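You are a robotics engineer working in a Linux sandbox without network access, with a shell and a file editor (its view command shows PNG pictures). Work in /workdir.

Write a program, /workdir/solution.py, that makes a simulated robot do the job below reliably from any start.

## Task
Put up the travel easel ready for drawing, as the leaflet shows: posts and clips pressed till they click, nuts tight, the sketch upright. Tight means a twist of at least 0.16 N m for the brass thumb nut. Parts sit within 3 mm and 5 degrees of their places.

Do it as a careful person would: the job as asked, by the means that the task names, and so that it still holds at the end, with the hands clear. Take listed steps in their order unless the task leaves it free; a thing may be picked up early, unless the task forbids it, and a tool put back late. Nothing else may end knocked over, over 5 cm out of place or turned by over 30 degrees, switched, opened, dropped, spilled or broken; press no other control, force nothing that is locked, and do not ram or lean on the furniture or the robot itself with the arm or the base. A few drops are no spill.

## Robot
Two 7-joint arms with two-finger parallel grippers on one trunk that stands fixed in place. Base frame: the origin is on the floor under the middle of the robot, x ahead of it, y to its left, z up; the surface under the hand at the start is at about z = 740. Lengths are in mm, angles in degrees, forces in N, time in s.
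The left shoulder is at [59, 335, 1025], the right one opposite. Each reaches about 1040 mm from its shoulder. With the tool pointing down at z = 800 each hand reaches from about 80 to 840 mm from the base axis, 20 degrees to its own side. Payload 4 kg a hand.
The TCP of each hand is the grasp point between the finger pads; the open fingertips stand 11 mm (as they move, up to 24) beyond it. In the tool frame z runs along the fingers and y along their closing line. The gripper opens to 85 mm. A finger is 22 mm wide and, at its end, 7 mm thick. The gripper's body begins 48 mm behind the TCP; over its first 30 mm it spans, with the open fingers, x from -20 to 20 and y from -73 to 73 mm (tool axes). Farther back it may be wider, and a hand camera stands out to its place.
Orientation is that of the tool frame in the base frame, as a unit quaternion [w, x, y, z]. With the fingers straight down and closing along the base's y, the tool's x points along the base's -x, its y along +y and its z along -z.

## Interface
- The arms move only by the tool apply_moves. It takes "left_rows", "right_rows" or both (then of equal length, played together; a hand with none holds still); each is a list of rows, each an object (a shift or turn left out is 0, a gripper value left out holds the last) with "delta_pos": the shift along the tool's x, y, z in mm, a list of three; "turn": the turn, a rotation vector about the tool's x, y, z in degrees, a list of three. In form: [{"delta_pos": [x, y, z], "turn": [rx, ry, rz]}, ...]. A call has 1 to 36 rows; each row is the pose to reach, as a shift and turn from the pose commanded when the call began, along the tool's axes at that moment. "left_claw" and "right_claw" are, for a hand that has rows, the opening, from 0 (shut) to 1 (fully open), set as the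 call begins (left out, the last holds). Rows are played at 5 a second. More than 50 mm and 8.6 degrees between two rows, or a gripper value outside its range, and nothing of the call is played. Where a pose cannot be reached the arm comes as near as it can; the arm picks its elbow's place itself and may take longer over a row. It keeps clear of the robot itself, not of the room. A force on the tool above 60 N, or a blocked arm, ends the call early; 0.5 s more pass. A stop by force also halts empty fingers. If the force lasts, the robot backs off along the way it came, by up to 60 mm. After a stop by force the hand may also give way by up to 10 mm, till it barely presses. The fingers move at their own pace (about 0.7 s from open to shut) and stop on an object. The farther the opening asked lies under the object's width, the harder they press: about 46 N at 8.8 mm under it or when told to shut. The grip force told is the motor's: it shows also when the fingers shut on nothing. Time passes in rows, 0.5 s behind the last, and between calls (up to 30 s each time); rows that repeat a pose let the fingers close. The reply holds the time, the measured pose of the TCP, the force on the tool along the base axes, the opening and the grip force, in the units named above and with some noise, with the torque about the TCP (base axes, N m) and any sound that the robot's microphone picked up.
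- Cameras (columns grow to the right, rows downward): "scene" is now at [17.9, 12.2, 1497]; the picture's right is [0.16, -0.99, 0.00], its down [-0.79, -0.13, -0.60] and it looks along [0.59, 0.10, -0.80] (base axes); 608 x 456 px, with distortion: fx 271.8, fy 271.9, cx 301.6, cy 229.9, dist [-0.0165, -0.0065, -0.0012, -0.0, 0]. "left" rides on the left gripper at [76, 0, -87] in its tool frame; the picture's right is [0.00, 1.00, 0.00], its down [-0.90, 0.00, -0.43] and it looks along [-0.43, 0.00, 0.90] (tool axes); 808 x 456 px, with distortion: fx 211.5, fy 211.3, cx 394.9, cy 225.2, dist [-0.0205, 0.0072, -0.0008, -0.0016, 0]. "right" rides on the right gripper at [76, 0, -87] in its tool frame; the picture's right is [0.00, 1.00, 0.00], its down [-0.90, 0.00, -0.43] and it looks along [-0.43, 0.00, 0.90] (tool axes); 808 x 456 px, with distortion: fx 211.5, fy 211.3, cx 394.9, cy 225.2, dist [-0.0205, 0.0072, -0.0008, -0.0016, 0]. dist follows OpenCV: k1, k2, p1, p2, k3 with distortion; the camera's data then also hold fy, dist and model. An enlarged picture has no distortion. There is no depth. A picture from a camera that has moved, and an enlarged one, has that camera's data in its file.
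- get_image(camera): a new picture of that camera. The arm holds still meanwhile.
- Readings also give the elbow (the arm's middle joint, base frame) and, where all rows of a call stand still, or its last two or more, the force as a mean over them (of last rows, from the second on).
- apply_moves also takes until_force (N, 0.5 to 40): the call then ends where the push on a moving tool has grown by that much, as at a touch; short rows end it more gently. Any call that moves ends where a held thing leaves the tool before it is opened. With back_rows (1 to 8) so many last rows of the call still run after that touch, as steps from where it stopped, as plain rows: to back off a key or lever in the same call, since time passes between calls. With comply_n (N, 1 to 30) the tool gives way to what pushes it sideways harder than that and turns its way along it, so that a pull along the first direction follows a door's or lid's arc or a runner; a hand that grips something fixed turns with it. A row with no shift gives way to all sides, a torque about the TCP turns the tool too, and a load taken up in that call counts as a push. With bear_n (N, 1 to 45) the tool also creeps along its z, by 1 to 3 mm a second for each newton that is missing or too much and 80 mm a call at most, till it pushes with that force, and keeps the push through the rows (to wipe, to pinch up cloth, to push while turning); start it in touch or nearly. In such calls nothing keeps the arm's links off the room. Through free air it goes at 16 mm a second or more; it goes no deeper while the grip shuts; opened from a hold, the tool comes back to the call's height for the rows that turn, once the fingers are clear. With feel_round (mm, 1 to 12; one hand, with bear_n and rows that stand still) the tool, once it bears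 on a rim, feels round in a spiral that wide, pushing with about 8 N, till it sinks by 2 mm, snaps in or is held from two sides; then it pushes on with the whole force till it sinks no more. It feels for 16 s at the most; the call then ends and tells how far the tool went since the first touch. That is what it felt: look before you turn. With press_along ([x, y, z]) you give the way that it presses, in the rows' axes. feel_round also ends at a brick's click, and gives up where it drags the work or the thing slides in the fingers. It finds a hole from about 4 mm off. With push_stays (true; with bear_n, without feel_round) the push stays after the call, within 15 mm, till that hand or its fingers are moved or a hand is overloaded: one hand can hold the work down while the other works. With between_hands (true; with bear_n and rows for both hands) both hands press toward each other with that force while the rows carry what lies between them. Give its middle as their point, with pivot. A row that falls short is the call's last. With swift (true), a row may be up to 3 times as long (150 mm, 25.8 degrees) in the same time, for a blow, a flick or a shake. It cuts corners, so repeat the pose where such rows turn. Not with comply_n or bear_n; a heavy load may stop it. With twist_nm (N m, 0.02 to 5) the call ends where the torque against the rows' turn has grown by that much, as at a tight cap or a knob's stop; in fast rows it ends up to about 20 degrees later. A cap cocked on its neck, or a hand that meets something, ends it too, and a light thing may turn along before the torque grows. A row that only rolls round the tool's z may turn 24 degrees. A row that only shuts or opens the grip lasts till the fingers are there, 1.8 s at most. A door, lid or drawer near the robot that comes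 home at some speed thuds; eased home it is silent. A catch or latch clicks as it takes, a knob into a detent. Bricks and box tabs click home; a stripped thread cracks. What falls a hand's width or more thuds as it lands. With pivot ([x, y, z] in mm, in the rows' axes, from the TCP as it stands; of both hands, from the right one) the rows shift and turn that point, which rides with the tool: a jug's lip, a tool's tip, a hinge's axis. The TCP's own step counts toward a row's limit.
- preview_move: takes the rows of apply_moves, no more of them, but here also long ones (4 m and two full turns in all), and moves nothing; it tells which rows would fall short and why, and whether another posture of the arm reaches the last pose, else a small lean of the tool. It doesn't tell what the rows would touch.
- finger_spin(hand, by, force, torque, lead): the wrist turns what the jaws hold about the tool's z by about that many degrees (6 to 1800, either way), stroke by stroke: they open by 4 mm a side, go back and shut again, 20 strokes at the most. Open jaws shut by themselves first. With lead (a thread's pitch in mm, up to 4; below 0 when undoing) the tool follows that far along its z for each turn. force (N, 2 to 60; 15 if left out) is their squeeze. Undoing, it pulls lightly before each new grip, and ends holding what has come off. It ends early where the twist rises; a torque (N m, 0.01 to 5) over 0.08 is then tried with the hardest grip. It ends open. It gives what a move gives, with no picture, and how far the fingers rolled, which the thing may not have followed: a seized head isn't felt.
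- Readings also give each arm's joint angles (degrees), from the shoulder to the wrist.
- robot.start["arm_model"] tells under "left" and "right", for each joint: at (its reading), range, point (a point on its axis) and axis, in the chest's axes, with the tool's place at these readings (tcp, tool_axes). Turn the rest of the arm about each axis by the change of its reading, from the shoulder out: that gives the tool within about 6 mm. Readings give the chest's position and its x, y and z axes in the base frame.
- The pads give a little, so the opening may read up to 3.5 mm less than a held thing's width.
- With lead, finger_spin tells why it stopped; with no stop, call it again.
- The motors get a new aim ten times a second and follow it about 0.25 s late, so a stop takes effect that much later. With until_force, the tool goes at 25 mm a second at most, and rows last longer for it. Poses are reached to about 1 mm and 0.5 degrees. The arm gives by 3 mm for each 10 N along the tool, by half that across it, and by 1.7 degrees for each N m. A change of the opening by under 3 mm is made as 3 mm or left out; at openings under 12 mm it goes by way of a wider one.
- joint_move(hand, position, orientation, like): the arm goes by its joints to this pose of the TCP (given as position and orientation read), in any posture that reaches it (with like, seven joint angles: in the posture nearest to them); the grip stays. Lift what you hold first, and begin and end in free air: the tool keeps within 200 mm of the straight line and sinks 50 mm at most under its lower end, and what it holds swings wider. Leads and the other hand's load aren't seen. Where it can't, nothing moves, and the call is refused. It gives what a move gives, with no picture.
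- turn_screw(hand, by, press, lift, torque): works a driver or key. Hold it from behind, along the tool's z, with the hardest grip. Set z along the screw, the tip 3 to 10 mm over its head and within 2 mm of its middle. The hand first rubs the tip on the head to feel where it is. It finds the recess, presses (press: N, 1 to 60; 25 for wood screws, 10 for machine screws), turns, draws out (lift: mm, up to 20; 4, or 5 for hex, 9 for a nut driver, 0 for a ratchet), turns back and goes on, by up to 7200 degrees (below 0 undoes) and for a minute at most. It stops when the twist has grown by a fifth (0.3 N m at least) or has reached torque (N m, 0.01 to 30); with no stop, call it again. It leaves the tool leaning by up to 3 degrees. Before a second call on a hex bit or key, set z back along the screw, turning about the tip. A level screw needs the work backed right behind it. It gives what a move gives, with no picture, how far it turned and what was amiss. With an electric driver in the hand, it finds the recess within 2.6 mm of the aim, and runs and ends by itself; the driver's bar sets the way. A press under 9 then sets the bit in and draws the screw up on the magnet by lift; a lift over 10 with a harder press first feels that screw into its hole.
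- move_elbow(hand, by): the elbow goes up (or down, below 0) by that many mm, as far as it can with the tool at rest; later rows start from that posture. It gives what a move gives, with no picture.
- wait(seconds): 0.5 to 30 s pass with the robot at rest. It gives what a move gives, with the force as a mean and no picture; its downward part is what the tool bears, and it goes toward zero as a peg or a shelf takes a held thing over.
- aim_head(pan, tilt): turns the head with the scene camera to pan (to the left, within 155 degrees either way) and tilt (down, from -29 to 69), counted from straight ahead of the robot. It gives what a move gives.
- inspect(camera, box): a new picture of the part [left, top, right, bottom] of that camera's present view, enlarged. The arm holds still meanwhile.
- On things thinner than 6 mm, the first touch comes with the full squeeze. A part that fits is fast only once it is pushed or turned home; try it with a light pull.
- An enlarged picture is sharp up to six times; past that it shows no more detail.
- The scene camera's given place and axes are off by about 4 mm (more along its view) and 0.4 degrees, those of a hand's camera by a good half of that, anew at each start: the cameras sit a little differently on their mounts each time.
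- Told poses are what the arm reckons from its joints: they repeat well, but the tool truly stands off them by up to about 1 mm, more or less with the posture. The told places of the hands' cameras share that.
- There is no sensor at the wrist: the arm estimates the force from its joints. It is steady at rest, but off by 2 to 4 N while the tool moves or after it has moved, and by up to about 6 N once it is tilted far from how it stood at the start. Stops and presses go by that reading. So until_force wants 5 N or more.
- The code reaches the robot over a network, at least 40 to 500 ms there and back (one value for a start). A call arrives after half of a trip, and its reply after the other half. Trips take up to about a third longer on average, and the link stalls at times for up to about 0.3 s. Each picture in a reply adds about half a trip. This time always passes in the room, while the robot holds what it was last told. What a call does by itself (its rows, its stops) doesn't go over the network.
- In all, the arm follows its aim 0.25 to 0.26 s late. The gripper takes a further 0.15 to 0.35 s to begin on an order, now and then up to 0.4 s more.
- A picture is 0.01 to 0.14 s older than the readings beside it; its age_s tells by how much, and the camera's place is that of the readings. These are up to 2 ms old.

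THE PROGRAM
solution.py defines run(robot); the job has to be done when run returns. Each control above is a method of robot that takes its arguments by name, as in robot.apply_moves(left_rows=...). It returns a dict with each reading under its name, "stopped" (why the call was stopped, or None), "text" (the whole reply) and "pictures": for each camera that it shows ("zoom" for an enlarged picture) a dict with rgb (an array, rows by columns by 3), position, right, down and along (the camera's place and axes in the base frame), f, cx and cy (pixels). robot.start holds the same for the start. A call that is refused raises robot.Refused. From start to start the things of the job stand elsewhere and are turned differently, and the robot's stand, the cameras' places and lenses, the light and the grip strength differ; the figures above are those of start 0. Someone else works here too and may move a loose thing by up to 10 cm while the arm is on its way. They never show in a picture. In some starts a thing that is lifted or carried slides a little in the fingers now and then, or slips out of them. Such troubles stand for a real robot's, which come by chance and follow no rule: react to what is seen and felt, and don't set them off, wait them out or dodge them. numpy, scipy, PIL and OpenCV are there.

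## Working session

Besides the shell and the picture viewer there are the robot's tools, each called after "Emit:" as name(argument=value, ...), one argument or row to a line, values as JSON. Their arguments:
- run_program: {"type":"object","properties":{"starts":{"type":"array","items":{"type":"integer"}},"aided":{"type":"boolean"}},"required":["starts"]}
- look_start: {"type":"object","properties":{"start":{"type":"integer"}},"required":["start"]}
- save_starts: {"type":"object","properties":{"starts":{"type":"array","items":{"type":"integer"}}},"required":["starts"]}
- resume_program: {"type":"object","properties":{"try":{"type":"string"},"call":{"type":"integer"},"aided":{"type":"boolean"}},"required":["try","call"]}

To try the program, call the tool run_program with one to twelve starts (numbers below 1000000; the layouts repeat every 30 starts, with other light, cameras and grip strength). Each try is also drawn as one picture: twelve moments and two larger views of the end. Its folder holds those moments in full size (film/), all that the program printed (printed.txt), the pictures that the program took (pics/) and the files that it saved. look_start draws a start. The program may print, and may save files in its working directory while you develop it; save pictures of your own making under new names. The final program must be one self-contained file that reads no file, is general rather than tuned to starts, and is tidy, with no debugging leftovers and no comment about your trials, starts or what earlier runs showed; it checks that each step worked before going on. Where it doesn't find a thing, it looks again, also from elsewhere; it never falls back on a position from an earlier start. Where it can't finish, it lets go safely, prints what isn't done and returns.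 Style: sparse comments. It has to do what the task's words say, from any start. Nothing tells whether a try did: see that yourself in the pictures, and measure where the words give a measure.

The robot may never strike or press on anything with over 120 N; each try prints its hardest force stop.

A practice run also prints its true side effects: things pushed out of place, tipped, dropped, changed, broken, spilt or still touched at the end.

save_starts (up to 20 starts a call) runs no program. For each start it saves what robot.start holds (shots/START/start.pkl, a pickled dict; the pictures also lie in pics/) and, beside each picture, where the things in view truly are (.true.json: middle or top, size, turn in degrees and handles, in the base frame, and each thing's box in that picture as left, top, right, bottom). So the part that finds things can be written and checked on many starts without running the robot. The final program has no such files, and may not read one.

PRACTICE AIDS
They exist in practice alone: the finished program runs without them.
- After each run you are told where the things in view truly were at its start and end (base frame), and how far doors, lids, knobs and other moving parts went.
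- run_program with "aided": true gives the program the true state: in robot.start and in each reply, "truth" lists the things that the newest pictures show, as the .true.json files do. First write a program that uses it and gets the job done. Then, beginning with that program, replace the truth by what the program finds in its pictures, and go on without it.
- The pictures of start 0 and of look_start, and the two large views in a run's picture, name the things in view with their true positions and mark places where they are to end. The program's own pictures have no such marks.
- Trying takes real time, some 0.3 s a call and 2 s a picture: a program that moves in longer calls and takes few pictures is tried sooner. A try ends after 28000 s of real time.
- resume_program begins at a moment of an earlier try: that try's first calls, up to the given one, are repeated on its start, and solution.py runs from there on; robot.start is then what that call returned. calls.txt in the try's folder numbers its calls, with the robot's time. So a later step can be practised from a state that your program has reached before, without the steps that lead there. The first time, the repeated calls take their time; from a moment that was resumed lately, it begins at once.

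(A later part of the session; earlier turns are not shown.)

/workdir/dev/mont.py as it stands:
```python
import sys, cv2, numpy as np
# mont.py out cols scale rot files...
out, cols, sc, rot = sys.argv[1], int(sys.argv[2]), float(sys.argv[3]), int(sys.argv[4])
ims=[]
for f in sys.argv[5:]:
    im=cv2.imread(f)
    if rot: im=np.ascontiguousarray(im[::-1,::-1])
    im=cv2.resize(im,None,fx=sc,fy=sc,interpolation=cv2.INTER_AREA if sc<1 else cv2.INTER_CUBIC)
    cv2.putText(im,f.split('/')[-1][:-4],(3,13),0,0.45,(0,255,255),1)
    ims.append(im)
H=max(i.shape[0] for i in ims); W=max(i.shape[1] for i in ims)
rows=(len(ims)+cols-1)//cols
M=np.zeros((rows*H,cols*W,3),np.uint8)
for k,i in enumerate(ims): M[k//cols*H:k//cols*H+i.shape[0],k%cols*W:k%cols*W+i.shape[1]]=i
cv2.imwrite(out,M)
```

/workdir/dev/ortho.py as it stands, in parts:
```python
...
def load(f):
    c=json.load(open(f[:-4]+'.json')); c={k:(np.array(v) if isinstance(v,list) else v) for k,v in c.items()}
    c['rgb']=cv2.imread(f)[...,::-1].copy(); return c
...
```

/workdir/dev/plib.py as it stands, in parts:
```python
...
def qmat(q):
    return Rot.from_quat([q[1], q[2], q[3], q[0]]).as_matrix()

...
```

View /tmp/a.png

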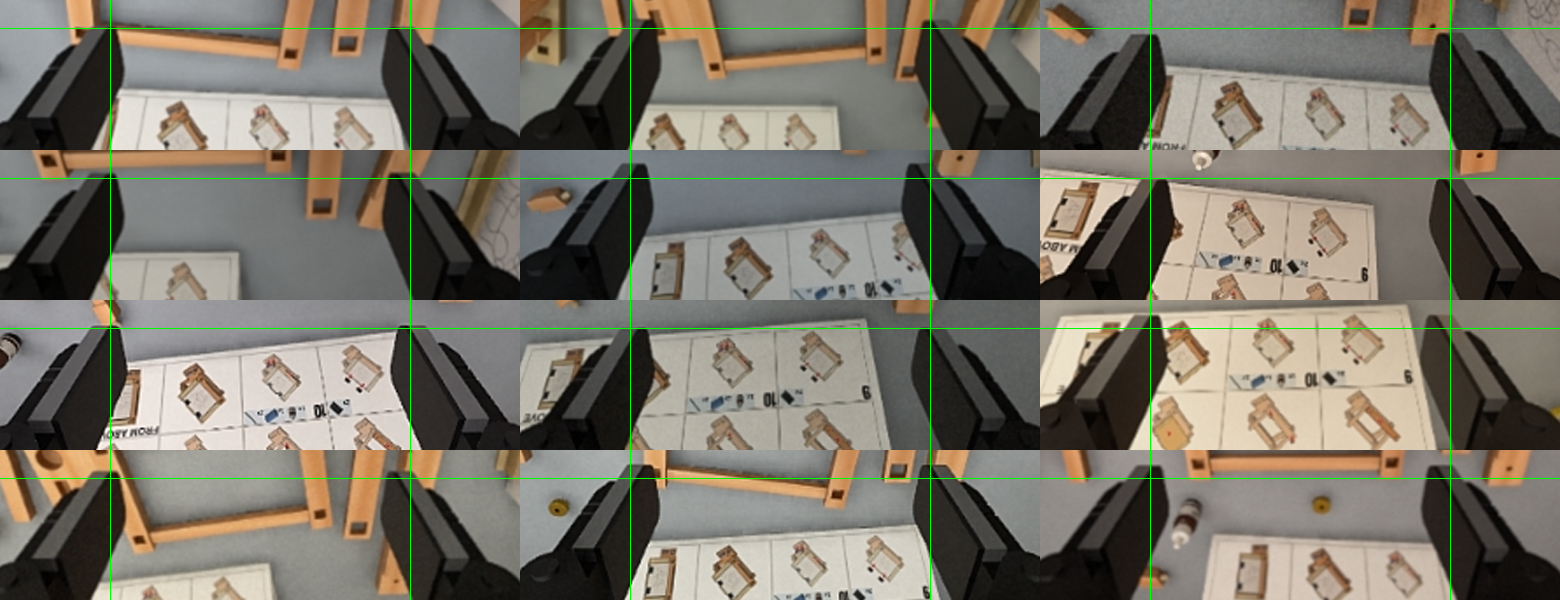

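```bash
cd /workdir/dev; python3 - <<'EOF'
import pickle, json, numpy as np, cv2, collections
D=collections.defaultdict(list)
def px(p,P):
    P=np.array(P,float)-p['position']; z=P@p['along'];a=P@p['right']/z;b=P@p['down']/z
    r2=a*a+b*b;k=1+p['dist'][0]*r2+p['dist'][1]*r2*r2
    return p['cx']+p['f']*a*k,p['cy']+p['f']*b*k
for s in range(30):
    d=pickle.load(open(f'../shots/{s}/start.pkl','rb'))
    T=json.load(open(f'../shots/{s}/pics/000_scene.true.json'))['things']
    line=[]
    for c in ('scene','left','right'):
        p=d['pictures'][c]; im=p['rgb'].astype(float)
        b=[t for t in T if 'base' in t['name']][0]['centre']
        g=np.array([[b[0]+x,b[1]+y,740] for x in range(-150,100,10) for y in range(-500,300,10)])
        u,v=px(p,g) if 0 else np.array([px(p,q) for q in g]).T
        ok=(u>0)&(v>0)&(u<im.shape[1]-1)&(v<im.shape[0]-1)
        grey=np.median(im[v[ok].astype(int),u[ok].astype(int)],0)
        line.append(grey.astype(int))
        for t in T:
            P=list(t['centre']); P[2]=t['foot_top_z'][1]; n=t['name']
            if 'arm' in n: P[2]=754
            if 'ledge' in n: P[2]=759
            if 'nut' in n: P[0]-=7
            if 'tall' in n:
                if abs(t['yaw'])>45: continue
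                a=np.radians(t['yaw']); P=[P[0]-24*np.cos(a)-3,P[1]-24*np.sin(a),760]; n='holder'
            if 'base' in n or 'board' in n or 'pad' in n or 'bottle' in n: continue
            u,v=px(p,P)
            if 2<u<im.shape[1]-2 and 2<v<im.shape[0]-2:
                q=np.log((im[int(round(v)),int(round(u))]+4)/(grey+4))
                D[n].append([q[0]-q[1],q[1]-q[2],q[1]])
    if s<14: print(s,*line)
for n,L in D.items(): print(n, np.round(np.percentile(L,[20,50,80],axis=0).T,2).tolist())
EOF
```

```text
0 [126 122 112] [148 137 123] [133 127 117]
1 [104 101  87] [128 124 101] [126 120  99]
2 [146 133 120] [130 122 105] [143 137 123]
3 [113 109 105] [120 113 102] [136 138 137]
4 [114 111 101] [111 109  97] [137 134 123]
5 [141 126 112] [163 145 121] [167 145 121]
6 [125 118 111] [155 144 135] [147 143 141]
7 [110 105  94] [130 125 105] [128 127 114]
8 [163 144 119] [180 157 125] [171 154 136]
9 [122 115  94] [155 144 116] [143 140 118]
10 [139 126 106] [151 146 125] [160 150 131]
11 [102 130 137] [136 125 111] [149 141 129]
12 [146 129 117] [184 166 148] [188 160 146]
13 [125 115 103] [140 129 114] [151 140 125]
easel cross rail [[0.31, 0.33, 0.35], [0.3, 0.34, 0.39], [-0.19, -0.09, -0.02]]
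sloping easel arm [[0.18, 0.23, 0.27], [0.19, 0.24, 0.27], [0.11, 0.17, 0.23]]
easel ledge [[0.27, 0.3, 0.32], [0.28, 0.32, 0.36], [-0.1, -0.02, 0.05]]
green drafting pencil [[-0.36, -0.21, -0.09], [0.04, 0.17, 0.25], [-0.42, -0.24, -0.06]]
blue gum eraser [[-0.38, -0.35, -0.29], [-0.39, -0.35, -0.31], [-0.02, 0.06, 0.14]]
short easel post [[0.22, 0.27, 0.3], [0.21, 0.28, 0.33], [-0.06, 0.08, 0.19]]
holder [[0.1, 0.12, 0.13], [0.16, 0.19, 0.22], [0.07, 0.12, 0.16]]
brass thumb nut [[0.09, 0.17, 0.22], [0.42, 0.77, 1.03], [-0.39, -0.18, 0.22]]
```

```bash
cd /workdir/dev; cat > a_geom.py <<'EOF'
"""Puts up the travel easel as its leaflet shows.

Every part is known as a small solid model. A part is found by its colour and outline, and its
pose is then fitted to the edges in enlarged hand-camera pictures: before it is gripped, in the
hand next to its seat, and once more after it was let go. Lengths are in mm, angles in degrees.
"""
import functools
import itertools

import cv2
import numpy as np
from scipy.spatial import ConvexHull
from scipy.spatial.transform import Rotation

X, Y, Z = np.eye(3)
TABLE = 740.0


class Trouble(Exception):
    """A step did not work and may be tried again."""


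# ---------------------------------------------------------------- poses (4 x 4 matrices)

def unit(v):
    v = np.asarray(v, float)
    return v / (np.linalg.norm(v, axis=-1, keepdims=True) + 1e-12)


def pose(place=(0, 0, 0), rotvec=(0, 0, 0)):
    T = np.eye(4)
    T[:3, :3] = Rotation.from_rotvec(rotvec, degrees=True).as_matrix()
    T[:3, 3] = place
    return T


def shift(x=0.0, y=0.0, z=0.0):
    T = np.eye(4)
    T[:3, 3] = x, y, z
    return T


def turn(axis, angle):
    return pose(rotvec=np.multiply(axis, angle))


def frame(place, y, z):
    T = shift(*place)
    T[:3, 2] = unit(z)
    T[:3, 0] = unit(np.cross(y, z))
    T[:3, 1] = np.cross(T[:3, 2], T[:3, 0])
    return T


def inv(T):
    return np.linalg.inv(T)


def carry(T, points):
    return np.asarray(points, float) @ T[:3, :3].T + T[:3, 3]


def moved(T, by):
    return shift(*by) @ T


def rotvec(T):
    return Rotation.from_matrix(T[:3, :3]).as_rotvec(degrees=True)


def apart(A, B):
    """Distance and angle between two poses."""
    return np.linalg.norm(A[:3, 3] - B[:3, 3]), np.linalg.norm(rotvec(inv(A) @ B))


def angle(a, b):
    return np.degrees(np.arccos(np.clip(np.sum(unit(a) * unit(b), -1), -1, 1)))


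def heading(v):
    return np.degrees(np.arctan2(v[1], v[0]))


def swing(a, b):
    """The shortest turn from direction a to direction b, as a rotation vector."""
    return unit(np.cross(a, b)) * angle(a, b)


def blend(A, B, step, turn_step=8.0, laps=0):
    """Poses from A (left out) to B; laps adds whole turns about the z axis."""
    tip = swing(A[:3, 2], B[:3, 2])
    roll = rotvec(inv(pose(rotvec=tip) @ A) @ B)[2] + 360 * laps
    way = B[:3, 3] - A[:3, 3]
    n = int(max(np.linalg.norm(way) / step, np.hypot(np.linalg.norm(tip), roll) / turn_step)) + 1
    poses = []
    for t in np.arange(1, n + 1) / n:
        T = pose(rotvec=tip * t) @ A @ turn(Z, roll * t)
        T[:3, 3] = A[:3, 3] + way * t
        poses.append(T)
    return poses


# ---------------------------------------------------------------- solid models

def box(x, y, z):
    return np.array(list(itertools.product(x, y, z)), float)


def square(half, z):
    return box((-half, half), (-half, half), (z,))


def oblong(x, y, z):
    return np.array([[x[0], y[0], z], [x[1], y[0], z], [x[1], y[1], z], [x[0], y[1], z]], float)


def circle(radius, z, at=(0, 0), n=20):
    a = np.arange(n) * 2 * np.pi / n
    return np.c_[at[0] + radius * np.cos(a), at[1] + radius * np.sin(a), np.full(n, z)]


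def lathe(*rings, at=(0, 0), n=20):
    return np.vstack([circle(radius, z, at, n) for radius, z in rings])


def prism(outline, x):
    """An outline in y and z, drawn out along x."""
    return np.array([(u, y, z) for u in x for y, z in outline], float)


class Shape:
    """Convex solids, each with a tint, and the rims of holes (outline, outward normal) in them."""

    def __init__(self, solids, rims=(), step=1.2):
        self.solids = [np.asarray(corners, float) for corners, _ in solids]
        self.tints = [tint for _, tint in solids]
        self.corners = np.vstack(self.solids)
        self.middle = (self.corners.min(0) + self.corners.max(0)) / 2
        self.radius = np.linalg.norm(self.corners - self.middle, axis=1).max()
        self.hulls = [ConvexHull(corners) for corners in self.solids]
        self.faces = [h.equations[np.unique(h.equations.round(3) + 0.0, axis=0, return_index=True)[1]]
                      for h in self.hulls]
        self.planes = np.vstack(self.faces)
        self.first = np.cumsum([0] + [len(f) for f in self.faces[:-1]])
        self.rims, self.step = rims, step

    def depth(self, points):
        """How far outside the shape the points lie, at least; below 0 they are inside."""
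        d = points @ self.planes[:, :3].T + self.planes[:, 3]
        return np.maximum.reduceat(d, self.first, axis=1).min(1)

    def hides(self, eye, points, swell=-0.15):
        a = points @ self.planes[:, :3].T + self.planes[:, 3] - swell
        b = self.planes[:, :3] @ eye + self.planes[:, 3] - swell
        t = a / np.where(a == b, 1e-9, a - b)
        enter = np.where(a > 0, np.where(b < 0, t, 9), 0)
        leave = np.where(b > 0, np.where(a < 0, t, -9), 1)
        return (np.maximum.reduceat(enter, self.first, axis=1)
                < np.minimum.reduceat(leave, self.first, axis=1)).any(1)

    @functools.cached_property
    def edges(self):
        """Rows of point, direction, the normals of the two faces, and the solid (-1: a rim)."""
        lines = []
        for k, hull in enumerate(self.hulls):
            normals = hull.equations[:, :3]
            for i, neighbours in enumerate(hull.neighbors):
                for c, j in enumerate(neighbours):
                    if j > i and normals[i] @ normals[j] < 0.9999:
                        a, b = hull.points[np.delete(hull.simplices[i], c)]
                        lines.append((a, b, normals[i], normals[j], k))
        for outline, normal in self.rims:
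            for a, b in zip(outline, np.roll(outline, 1, 0)):
                lines.append((a, b, normal, unit(outline.mean(0) - (a + b) / 2), -1))
        rows = []
        for a, b, n1, n2, k in lines:
            n = max(1, round(np.linalg.norm(b - a) / self.step))
            rows += [[*(a + (b - a) * t), *unit(b - a), *n1, *n2, k] for t in (np.arange(n) + 0.5) / n]
        rows = np.array(rows)
        across = unit(rows[:, 6:9] - rows[:, 9:12]) * 0.5
        buried = np.minimum(self.depth(rows[:, :3] + across), self.depth(rows[:, :3] - across)) < -0.02
        return rows[~buried | (rows[:, 12] < 0)]

    @functools.cache
    def skin(self, spacing):
        """Rows of point, normal and solid, spread over the outer surface."""
        rows = []
        for k, hull in enumerate(self.hulls):
            for triangle, plane in zip(hull.points[hull.simplices], hull.equations):
                apex = np.argmin(np.linalg.norm(np.roll(triangle, 1, 0) - np.roll(triangle, 2, 0), axis=1))
                a, b, c = np.roll(triangle, -apex, 0)
                for t in np.linspace(0, 1, int(np.linalg.norm(b - a) / spacing * 1.5) + 2):
                    line = np.linspace(a + t * (b - a), a + t * (c - a),
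                                       int(t * np.linalg.norm(c - b) / spacing * 1.5) + 2)
                    rows.append(np.c_[line, np.tile([*plane[:3], k], (len(line), 1))])
        rows = np.vstack(rows)
        rows = rows[self.depth(rows[:, :3] + 0.1 * rows[:, 3:6]) > 0]
        cell = np.c_[np.round(rows[:, :3] / spacing), np.round(rows[:, 3:6])] + 0.0
        return rows[np.unique(cell, axis=0, return_index=True)[1]]

    @functools.cached_property
    def rests(self):
        """The poses in which the shape can lie on a level top, with its middle over the origin."""
        centre = np.average([(s.min(0) + s.max(0)) / 2 for s in self.solids], 0,
                            [h.volume for h in self.hulls])
        hull, rests = ConvexHull(self.corners), []
        for plane in hull.equations:
            if any(angle(-T[2, :3], plane[:3]) < 20 for T in rests):
                continue
            T = pose(rotvec=swing(plane[:3], -Z) if plane[2] < 0.9999 else 180 * X)
            points = carry(T, self.corners)
            foot = points[points[:, 2] < points[:, 2].min() + 0.05, :2]
            rim = ConvexHull(foot, qhull_options='QJ').equations
            weight = carry(T, centre)
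            if -(rim[:, :2] @ weight[:2] + rim[:, 2]).max() > 0.03 * (weight[2] - points[:, 2].min()):
                rests.append(moved(T, -np.r_[carry(T, self.middle)[:2], points[:, 2].min()]))
        return rests
EOF
cat > probe_lib.py <<'EOF'
import pickle, time
DOWN = turn(Y, 180)
MOUNT = frame((75.6, 0, -86), (-0.9027, 0, -0.4303), (-0.4303, 0, 0.9027))
LOG = []
class P:
    def __init__(s, robot):
        s.r = robot; s.last = robot.start
    def T(s, h):
        w, x, y, z = s.last[h + '_orientation']
        return pose(s.last[h + '_position'], Rotation.from_quat([x, y, z, w]).as_rotvec(degrees=True))
    def call(s, name, **k):
        r = getattr(s.r, name)(**k)
        if 'left_position' in r: s.last = r
        LOG.append((name, k, {a: b for a, b in r.items() if a not in ('pictures', 'truth')}, {c: {a: b for a, b in p.items() if a != 'rgb'} for c, p in r.get('pictures', {}).items()}))
        return r
    def rows(s, h, poses):
        B = inv(s.T(h))
        return [dict(delta_pos=(B @ T)[:3, 3].tolist(), turn=rotvec(B @ T).tolist()) for T in poses]
    def play(s, h, poses, claw=None, **k):
        for i in range(0, len(poses), 20):
            a = {h + '_rows': s.rows(h, poses[i:i + 20])}
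            if claw is not None: a[h + '_claw'] = claw / 85
            r = s.call('apply_moves', **a, **k)
            if r['stopped']: break
        e = apart(s.T(h), poses[-1])
        if e[0] > 3 or r['stopped']: print('SHORT', h, np.round(poses[-1][:3, 3]), np.round(e, 1), r['stopped'])
        return r
    def line(s, h, T, step=40, **k):
        return s.play(h, blend(s.T(h), T, step, 7.5), **k)
    def go(s, h, T, up=1010, show=False):
        A = s.T(h)
        A1 = moved(A, Z * max(0, up - A[2, 3])); B1 = moved(T, Z * max(0, up - T[2, 3]))
        roll = rotvec(inv(pose(rotvec=swing(A[:3, 2], T[:3, 2])) @ A) @ T)[2]
        for laps in (0, -1 if roll > 0 else 1):
            poses = blend(A, A1, 40) + blend(A1, B1, 40, 7.5, laps) + blend(B1, T, 40)
            r = s.call('preview_move', **{h + '_rows': s.rows(h, poses[::-3][::-1])})
            if show or 'short' in r['text']: print('preview', laps, r['text'][:420].replace('\n', '|'), list(r.keys())[:6])
            if 'short by' not in r['text']: break
        s.play(h, poses)
        print(h, np.round(T[:3, 3]), s.last[h + '_joint angles'])
    def zoom(s, h, pt, k):
        c = carry(inv(s.T(h) @ MOUNT), pt)
        u, v = 394.9 + 211.5 * c[0] / c[2], 225.2 + 211.3 * c[1] / c[2]
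        w, hh = 404 / k, 228 / k
        u = np.clip(u, w, 808 - w); v = np.clip(v, hh, 456 - hh)
        return s.call('inspect', camera=h, box=[int(u - w), int(v - hh), int(u + w), int(v + hh)])
    def shot(s, h, name, pt, az, lean, dist, k, up=1010, roll=0):
        T = turn(Z, az) @ turn(Y, -lean) @ DOWN @ turn(Z, roll)
        C = T @ MOUNT
        s.go(h, moved(T, np.array(pt) - C[:3, 2] * dist - C[:3, 3]), up)
        s.call('wait', seconds=0.5)
        s.zoom(h, pt, k); print('SHOT', name)
EOF
cat > p3.py <<'EOF'
def run(robot):
    t0 = time.time()
    b = P(robot)
    try:
        b.go('right', pose((430, -330, 1100)) @ DOWN, show=True)
        # hand-eye views of the base, left
        for az in (0, 60, 150, -100, -160):
            b.shot('left', 'base', [600, 155, 762], az, -10 if abs(az) < 90 else -25, 300, 1.6)
        b.zoom('left', carry(b.T('left'), [0, 0, 0]), 3)
        b.shot('left', 'board back', [520, 540, 820], -96, 30, 300, 2, up=1050)
        b.shot('left', 'ledge end', [420, 385, 752], 3, 45, 200, 6)
        b.go('left', pose((450, 330, 1050)) @ DOWN)
        b.shot('right', 'tall side', [580, -215, 800], 90, 50, 260, 2.6)
        b.shot('right', 'clip end', [733, -108, 753], 82, 45, 200, 6)
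        b.go('right', pose((430, -330, 1100)) @ DOWN)
        # pick the arm, show its underside and the gripper
        G = pose((392, -270, 740 + 27)) @ turn(Z, 81) @ DOWN
        b.go('right', moved(G, Z * 80))
        b.line('right', moved(G, Z * 80), claw=45)
        b.line('right', G)
        b.call('apply_moves', right_rows=[{}], right_claw=0); print(b.last['text'])
        b.line('right', moved(G, Z * 100))
        b.call('get_image', camera='right')
        H = pose((480, -30, 1080)) @ turn(X, 90) @ turn(Z, 90) @ DOWN
        b.go('right', H, up=1080)
        b.shot('left', 'arm underside', [480, -20, 1080], -90, 64.5, 280, 2.5, up=1080)
        b.call('aim_head', pan=-5, tilt=45)
        b.call('inspect', camera='scene', box=[250, 120, 490, 300])
        b.go('right', H @ turn(Z, 90), up=1080)
        b.call('inspect', camera='scene', box=[250, 120, 490, 300])
    finally:
        pickle.dump(LOG, open('log.pkl', 'wb')); print('real', time.time() - t0)
EOF
cat a_geom.py probe_lib.py p3.py > ../solution.py
```

```text
(no output)
```

Emit:
run_program(
  starts=[0],
  aided=true,
)

```text
start 0: the program crashed; ended at 37 s after 28 calls; force stops 0; side effects: none; picture: runs/007_start0/film.png
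truly, at the start (base frame, mm): travel easel base middle [603.0, 119.0, 751.0], turned -97.0 degrees; easel cross rail middle [567.0, 327.0, 746.0], turned -1.0 degrees; sloping easel arm middle [392.0, -270.0, 762.0], turned 171.0 degrees; sloping easel arm middle [564.0, -154.0, 762.0], turned -91.0 degrees; easel ledge middle [553.0, 392.0, 752.0], turned 3.0 degrees; notched plywood board middle [518.0, 534.0, 824.0], turned -6.0 degrees; spiral drawing pad middle [512.0, 480.0, 820.0], turned -6.0 degrees; green drafting pencil middle [439.0, 185.0, 756.0], turned -84.0 degrees; blue gum eraser middle [705.0, -315.0, 753.0], turned -159.0 degrees; sealed sepia bottle middle [493.0, -360.0, 776.0], turned 12.0 degrees; short easel post middle [507.0, -276.0, 750.0], turned 178.0 degrees; short easel post middle [437.0, 12.0, 750.0], turned 104.0 degrees; tall easel post middle [556.0, -215.0, 804.0], turned 0.0 degrees; tall easel post middle [604.0, -215.0, 804.0], turned -90.0 degrees; brass thumb nut middle [430.0, -136.0, 746.0], turned 179.0 degrees; brass thumb nut middle [449.0, -60.0, 746.0], turned -145.0 degrees
truly, at the end (base frame, mm): travel easel base middle [603.0, 119.0, 751.0], turned -97.0 degrees; easel cross rail middle [567.0, 327.0, 746.0], turned -1.0 degrees; sloping easel arm middle [392.0, -270.0, 762.0], turned 171.0 degrees; sloping easel arm middle [564.0, -154.0, 762.0], turned -91.0 degrees; easel ledge middle [553.0, 392.0, 752.0], turned 3.0 degrees; notched plywood board middle [518.0, 534.0, 824.0], turned -6.0 degrees; spiral drawing pad middle [512.0, 480.0, 820.0], turned -6.0 degrees; green drafting pencil middle [439.0, 185.0, 756.0], turned -84.0 degrees; blue gum eraser middle [705.0, -315.0, 753.0], turned -159.0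 degrees; sealed sepia bottle middle [493.0, -360.0, 776.0], turned 12.0 degrees; short easel post middle [507.0, -276.0, 750.0], turned 178.0 degrees; short easel post middle [437.0, 12.0, 750.0], turned 104.0 degrees; tall easel post middle [556.0, -215.0, 804.0], turned 0.0 degrees; tall easel post middle [604.0, -215.0, 804.0], turned -90.0 degrees; brass thumb nut middle [430.0, -136.0, 746.0], turned 179.0 degrees; brass thumb nut middle [449.0, -60.0, 746.0], turned -145.0 degrees
preview 0 every row is in reach ['stopped', 'text', 'every row is in reach', 'truth', 'pictures']
right [ 430. -330. 1100.] [-32.8, 11.0, -40.1, 86.9, 7.0, 84.7, 172.7]
left [579. 155. 953.] [3.5, 47.9, -32.3, 57.6, 18.8, 88.9, 149.7]
SHOT base
left [590. 137. 953.] [3.5, 42.6, -22.8, 64.9, 5.2, 76.4, 97.8]
SHOT base
left [574. 170. 952.] [8.6, 22.1, -6.0, 103.8, -9.4, 30.4, 23.5]
SHOT base
left [595. 126. 952.] [46.8, 49.0, 32.5, 58.6, 0.6, 83.2, -103.2]
SHOT base
left [572. 145. 952.] [44.1, 26.9, 20.0, 96.8, 14.0, 41.2, -56.4]
SHOT base
preview 0 left hand would fall short: row 6, 7 (row 6: joint 6 at its end (1 is at the shoulder); short by 45.0 mm and 7.0 degrees; another posture of the arm reaches the last pose) ['stopped', 'text', 'left hand would fall short', 'truth', 'pictures']
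preview 1 left hand would fall short: row 14, 15, 16 (row 14: joint 6 at its end (1 is at the shoulder); short by 4.0 mm and 2.0 degrees; another posture of the arm reaches the last pose) ['stopped', 'text', 'left hand would fall short', 'truth', 'pictures']
real 22.905728578567505
Traceback (most recent call last):
  File "solution.py", line 279, in run
    b.shot('left', 'board back', [520, 540, 820], -96, 30, 300, 2, up=1050)
    ~~~~~~^^^^^^^^^^^^^^^^^^^^^^^^^^^^^^^^^^^^^^^^^^^^^^^^^^^^^^^^^^^^^^^^^
  File "solution.py", line 267, in shot
    s.go(h, moved(T, np.array(pt) - C[:3, 2] * dist - C[:3, 3]), up)
    ~~~~^^^^^^^^^^^^^^^^^^^^^^^^^^^^^^^^^^^^^^^^^^^^^^^^^^^^^^^^^^^^
  File "solution.py", line 256, in go
    s.play(h, poses)
    ~~~~~~^^^^^^^^^^
  File "solution.py", line 240, in play
    r = s.call('apply_moves', **a, **k)
  File "solution.py", line 229, in call
    r = getattr(s.r, name)(**k)
Refused: row 1 steps farther than a row can; nothing moved
```

```bash
cd /workdir/dev; python3 - <<'EOF'
s=open('probe_lib.py').read()
s=s.replace("            if r['stopped']: break\n","            if r['stopped'] or apart(s.T(h), poses[i:i + 20][-1])[0] > 5: break\n")
open('probe_lib.py','w').write(s)
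s=open('p3.py').read()
s=s.replace("b.shot('left', 'board back', [520, 540, 820], -96, 30, 300, 2, up=1050)","b.go('left', pose((500, 640, 950)) @ turn(Z, -96) @ turn(Y, -10) @ DOWN, up=1020); b.zoom('left', [520, 540, 810], 1.6)")
open('p3.py','w').write(s)
EOF
cat a_geom.py probe_lib.py p3.py > ../solution.py
```

```text
(no output)
```

Emit:
run_program(
  starts=[0],
  aided=true,
)

```text
start 0: the program ran to its end; ended at 107 s after 68 calls; force stops 0; side effects: ez arm0 is still touched; picture: runs/008_start0/film.png
truly, at the start (base frame, mm): travel easel base middle [603.0, 119.0, 751.0], turned -97.0 degrees; easel cross rail middle [567.0, 327.0, 746.0], turned -1.0 degrees; sloping easel arm middle [392.0, -270.0, 762.0], turned 171.0 degrees; sloping easel arm middle [564.0, -154.0, 762.0], turned -91.0 degrees; easel ledge middle [553.0, 392.0, 752.0], turned 3.0 degrees; notched plywood board middle [518.0, 534.0, 824.0], turned -6.0 degrees; spiral drawing pad middle [512.0, 480.0, 820.0], turned -6.0 degrees; green drafting pencil middle [439.0, 185.0, 756.0], turned -84.0 degrees; blue gum eraser middle [705.0, -315.0, 753.0], turned -159.0 degrees; sealed sepia bottle middle [493.0, -360.0, 776.0], turned 12.0 degrees; short easel post middle [507.0, -276.0, 750.0], turned 178.0 degrees; short easel post middle [437.0, 12.0, 750.0], turned 104.0 degrees; tall easel post middle [556.0, -215.0, 804.0], turned 0.0 degrees; tall easel post middle [604.0, -215.0, 804.0], turned -90.0 degrees; brass thumb nut middle [430.0, -136.0, 746.0], turned 179.0 degrees; brass thumb nut middle [449.0, -60.0, 746.0], turned -145.0 degrees
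truly, at the end (base frame, mm): travel easel base middle [603.0, 119.0, 751.0], turned -97.0 degrees; easel cross rail middle [567.0, 327.0, 746.0], turned -1.0 degrees; sloping easel arm middle [481.0, -27.0, 1081.0], turned -165.0 degrees; sloping easel arm middle [564.0, -154.0, 762.0], turned -91.0 degrees; easel ledge middle [553.0, 392.0, 752.0], turned 3.0 degrees; notched plywood board middle [518.0, 534.0, 824.0], turned -6.0 degrees; spiral drawing pad middle [512.0, 480.0, 820.0], turned -6.0 degrees; green drafting pencil middle [439.0, 185.0, 756.0], turned -84.0 degrees; blue gum eraser middle [705.0, -315.0, 753.0], turned -159.0 degrees; sealed sepia bottle middle [493.0, -360.0, 776.0], turned 12.0 degrees; short easel post middle [507.0, -276.0, 750.0], turned 178.0 degrees; short easel post middle [437.0, 12.0, 750.0], turned 104.0 degrees; tall easel post middle [556.0, -215.0, 804.0], turned 0.0 degrees; tall easel post middle [604.0, -215.0, 804.0], turned -90.0 degrees; brass thumb nut middle [430.0, -136.0, 746.0], turned 179.0 degrees; brass thumb nut middle [449.0, -60.0, 746.0], turned -145.0 degrees
ulder); short by 4.0 mm and 2.0 degrees; another posture of the arm reaches the last pose) ['stopped', 'text', 'left hand would fall short', 'truth', 'pictures']
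preview -1 left hand would fall short: row 9, 10, 11, 12, 13 (row 9: joint 6, 7 at its end (1 is at the shoulder); short by 2.0 mm and 73.0 degrees; another posture of the arm reaches the last pose) ['stopped', 'text', 'left hand would fall short', 'truth', 'pictures']
left [ 450.  330. 1050.] [15.9, 11.6, 19.8, 93.1, -4.1, 75.9, -175.3]
preview 0 right hand would fall short: row 4, 5, 6, 7 (row 4: joint 6, 7 at its end (1 is at the shoulder); short by 13.0 mm and 7.0 degrees; another posture of the arm reaches the last pose) ['stopped', 'text', 'right hand would fall short', 'truth', 'pictures']
preview 1 right hand would fall short: row 9, 10, 11, 12, 13, 14 (row 9: joint 6, 7 at its end (1 is at the shoulder); short by 6.0 mm and 112.0 degrees; another posture of the arm reaches the last pose) ['stopped', 'text', 'right hand would fall short', 'truth', 'pictures']
right [ 580. -352.  868.] [-23.3, 54.2, 6.1, 76.4, -47.7, 83.4, -40.9]
SHOT tall side
right [ 723. -182.  812.] [-4.3, 64.0, 4.7, 60.8, -55.1, 67.2, -63.5]
SHOT clip end
right [ 430. -330. 1100.] [27.9, 8.2, 33.4, 88.9, -4.5, 84.4, -174.4]
right [ 392. -270.  847.] [25.5, 22.5, 19.8, 123.5, -12.8, 36.0, -95.9]
time_s: 87.5
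left_position: [450.0, 329.1, 1050.3]
left_orientation: [0.001, 0.002, 1.0, 0.0]
left_wrist_force: [-1.4, -0.6, -0.2]
left_mean force: [-1.33, -0.6, -0.08]
left_wrist_torque: [-0.2, -0.14, 0.09]
left_width: 85.2
left_gripper_force: 0.1
left_joint angles: [15.8, 11.6, 19.7, 93.1, -4.0, 75.9, -175.3]
left_elbow: [145.0, 311.9, 1436.1]
right_position: [391.6, -270.2, 766.7]
right_orientation: [0.001, -0.647, 0.762, -0.001]
right_wrist_force: [0.7, -1.3, -0.3]
right_mean force: [1.04, -0.96, -0.2]
right_wrist_torque: [0.2, -0.01, 0.03]
right_width: 20.0
right_gripper_force: 46.3
right_joint angles: [19.3, 34.2, 12.5, 127.6, -20.7, 20.0, -88.6]
right_elbow: [286.0, -257.1, 1371.9]
right joints allow a turn about the tool's z of: [140.0, -360.0]
chest position: [0.1, -0.1, 1024.6]
chest axes: [[1.0, 0.0, 0.0], [0.0, 1.0, 0.0], [0.0, 0.0, 1.0]]
head pan, tilt: [9.4, 53.0]
right [ 480.  -30. 1080.] [7.1, 39.1, 12.3, 111.6, -91.7, 98.0, -30.2]
left [ 480.  150. 1111.] [-11.5, 22.8, 2.9, 99.4, -62.2, 87.8, -54.7]
SHOT arm underside
right [ 480.  -30. 1080.] [5.7, 38.8, 10.4, 111.7, -91.2, 96.8, -119.6]
real 72.26192498207092
```

```bash
cd /workdir; ls runs/008_start0 runs/008_start0/pics | grep -v json | tr '\n' ' '; P=runs/008_start0/pics; F=($(ls $P/*zoom.png)); python3 dev/mont.py /tmp/a.png 2 1 1 ${F[@]:5:6} $P/0*_right.png;  python3 dev/mont.py /tmp/b.png 2 1.2 0 ${F[@]:11:2}; python3 - <<'EOF'
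import pickle, numpy as np, sys
sys.path.insert(0,'dev')
from plib import qmat
L=pickle.load(open('runs/008_start0/log.pkl','rb'))
last=None
for n,k,r,p in L:
    if 'left_position' in r: last=r
    if p and k['camera']!='scene':
        h=k['camera']; c=list(p.values())[0]; R=qmat(last[h+'_orientation'])
        print(h, np.round(R.T@(c['position']-last[h+'_position']),1), np.round(R.T@c['along'],4), np.round(R.T@c['right'],4), 'left_position' in r, c['f'])
EOF
```

```text
runs/008_start0: calls.txt film film.png log.pkl pics printed.txt solution.py  runs/008_start0/pics: 000_left.png 000_right.png 000_scene.png 007_zoom.png 011_zoom.png 017_zoom.png 022_zoom.png 026_zoom.png 028_zoom.png 031_zoom.png 039_zoom.png 055_zoom.png 060_zoom.png 072_right.png 080_zoom.png 082_zoom.png 086_zoom.png left [ 75.8  -0.4 -86.2] [-0.4311 -0.0012  0.9023] [7.0e-04 1.0e+00 1.7e-03] False 331.9
left [ 76.3   0.1 -85.6] [-0.4302 -0.0016  0.9027] [8.0e-04 1.0e+00 2.2e-03] False 331.9
left [ 75.8   1.  -86. ] [-0.4301  0.0011  0.9028] [ 1.000e-03  9.999e-01 -7.000e-04] False 331.9
left [ 74.5  -0.  -86.2] [-0.4306  0.0011  0.9026] [ 1.1e-03  1.0e+00 -6.0e-04] False 331.9
left [ 75.    0.8 -86.1] [-4.302e-01 -1.000e-04  9.027e-01] [1.7000e-03 1.0001e+00 1.0000e-03] False 331.9
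left [ 75.    0.8 -86.1] [-4.303e-01 -3.000e-04  9.027e-01] [0.0017 1.     0.001 ] False 623.4
left [ 75.2   0.2 -85.6] [-4.303e-01 -1.000e-04  9.027e-01] [1.200e-03 9.999e-01 7.000e-04] False 332.7
left [ 76.7  -0.5 -86.3] [-0.4313  0.0014  0.9023] [ 2.2e-03  1.0e+00 -6.0e-04] False 1236.7
right [ 76.5  -1.5 -86.1] [-0.4296  0.      0.903 ] [4.e-04 1.e+00 0.e+00] False 542.1
right [ 76.4  -1.7 -85.5] [-4.296e-01  6.000e-04  9.031e-01] [-6.e-04  1.e+00 -8.e-04] False 1261.1
right [ 75.3  -1.5 -85.5] [-4.294e-01  4.000e-04  9.031e-01] [1.5e-03 1.0e+00 3.0e-04] False 211.5
left [ 76.3  -0.4 -86. ] [-4.310e-01  8.000e-04  9.024e-01] [-4.0e-04  1.0e+00 -1.1e-03] False 518.2
```

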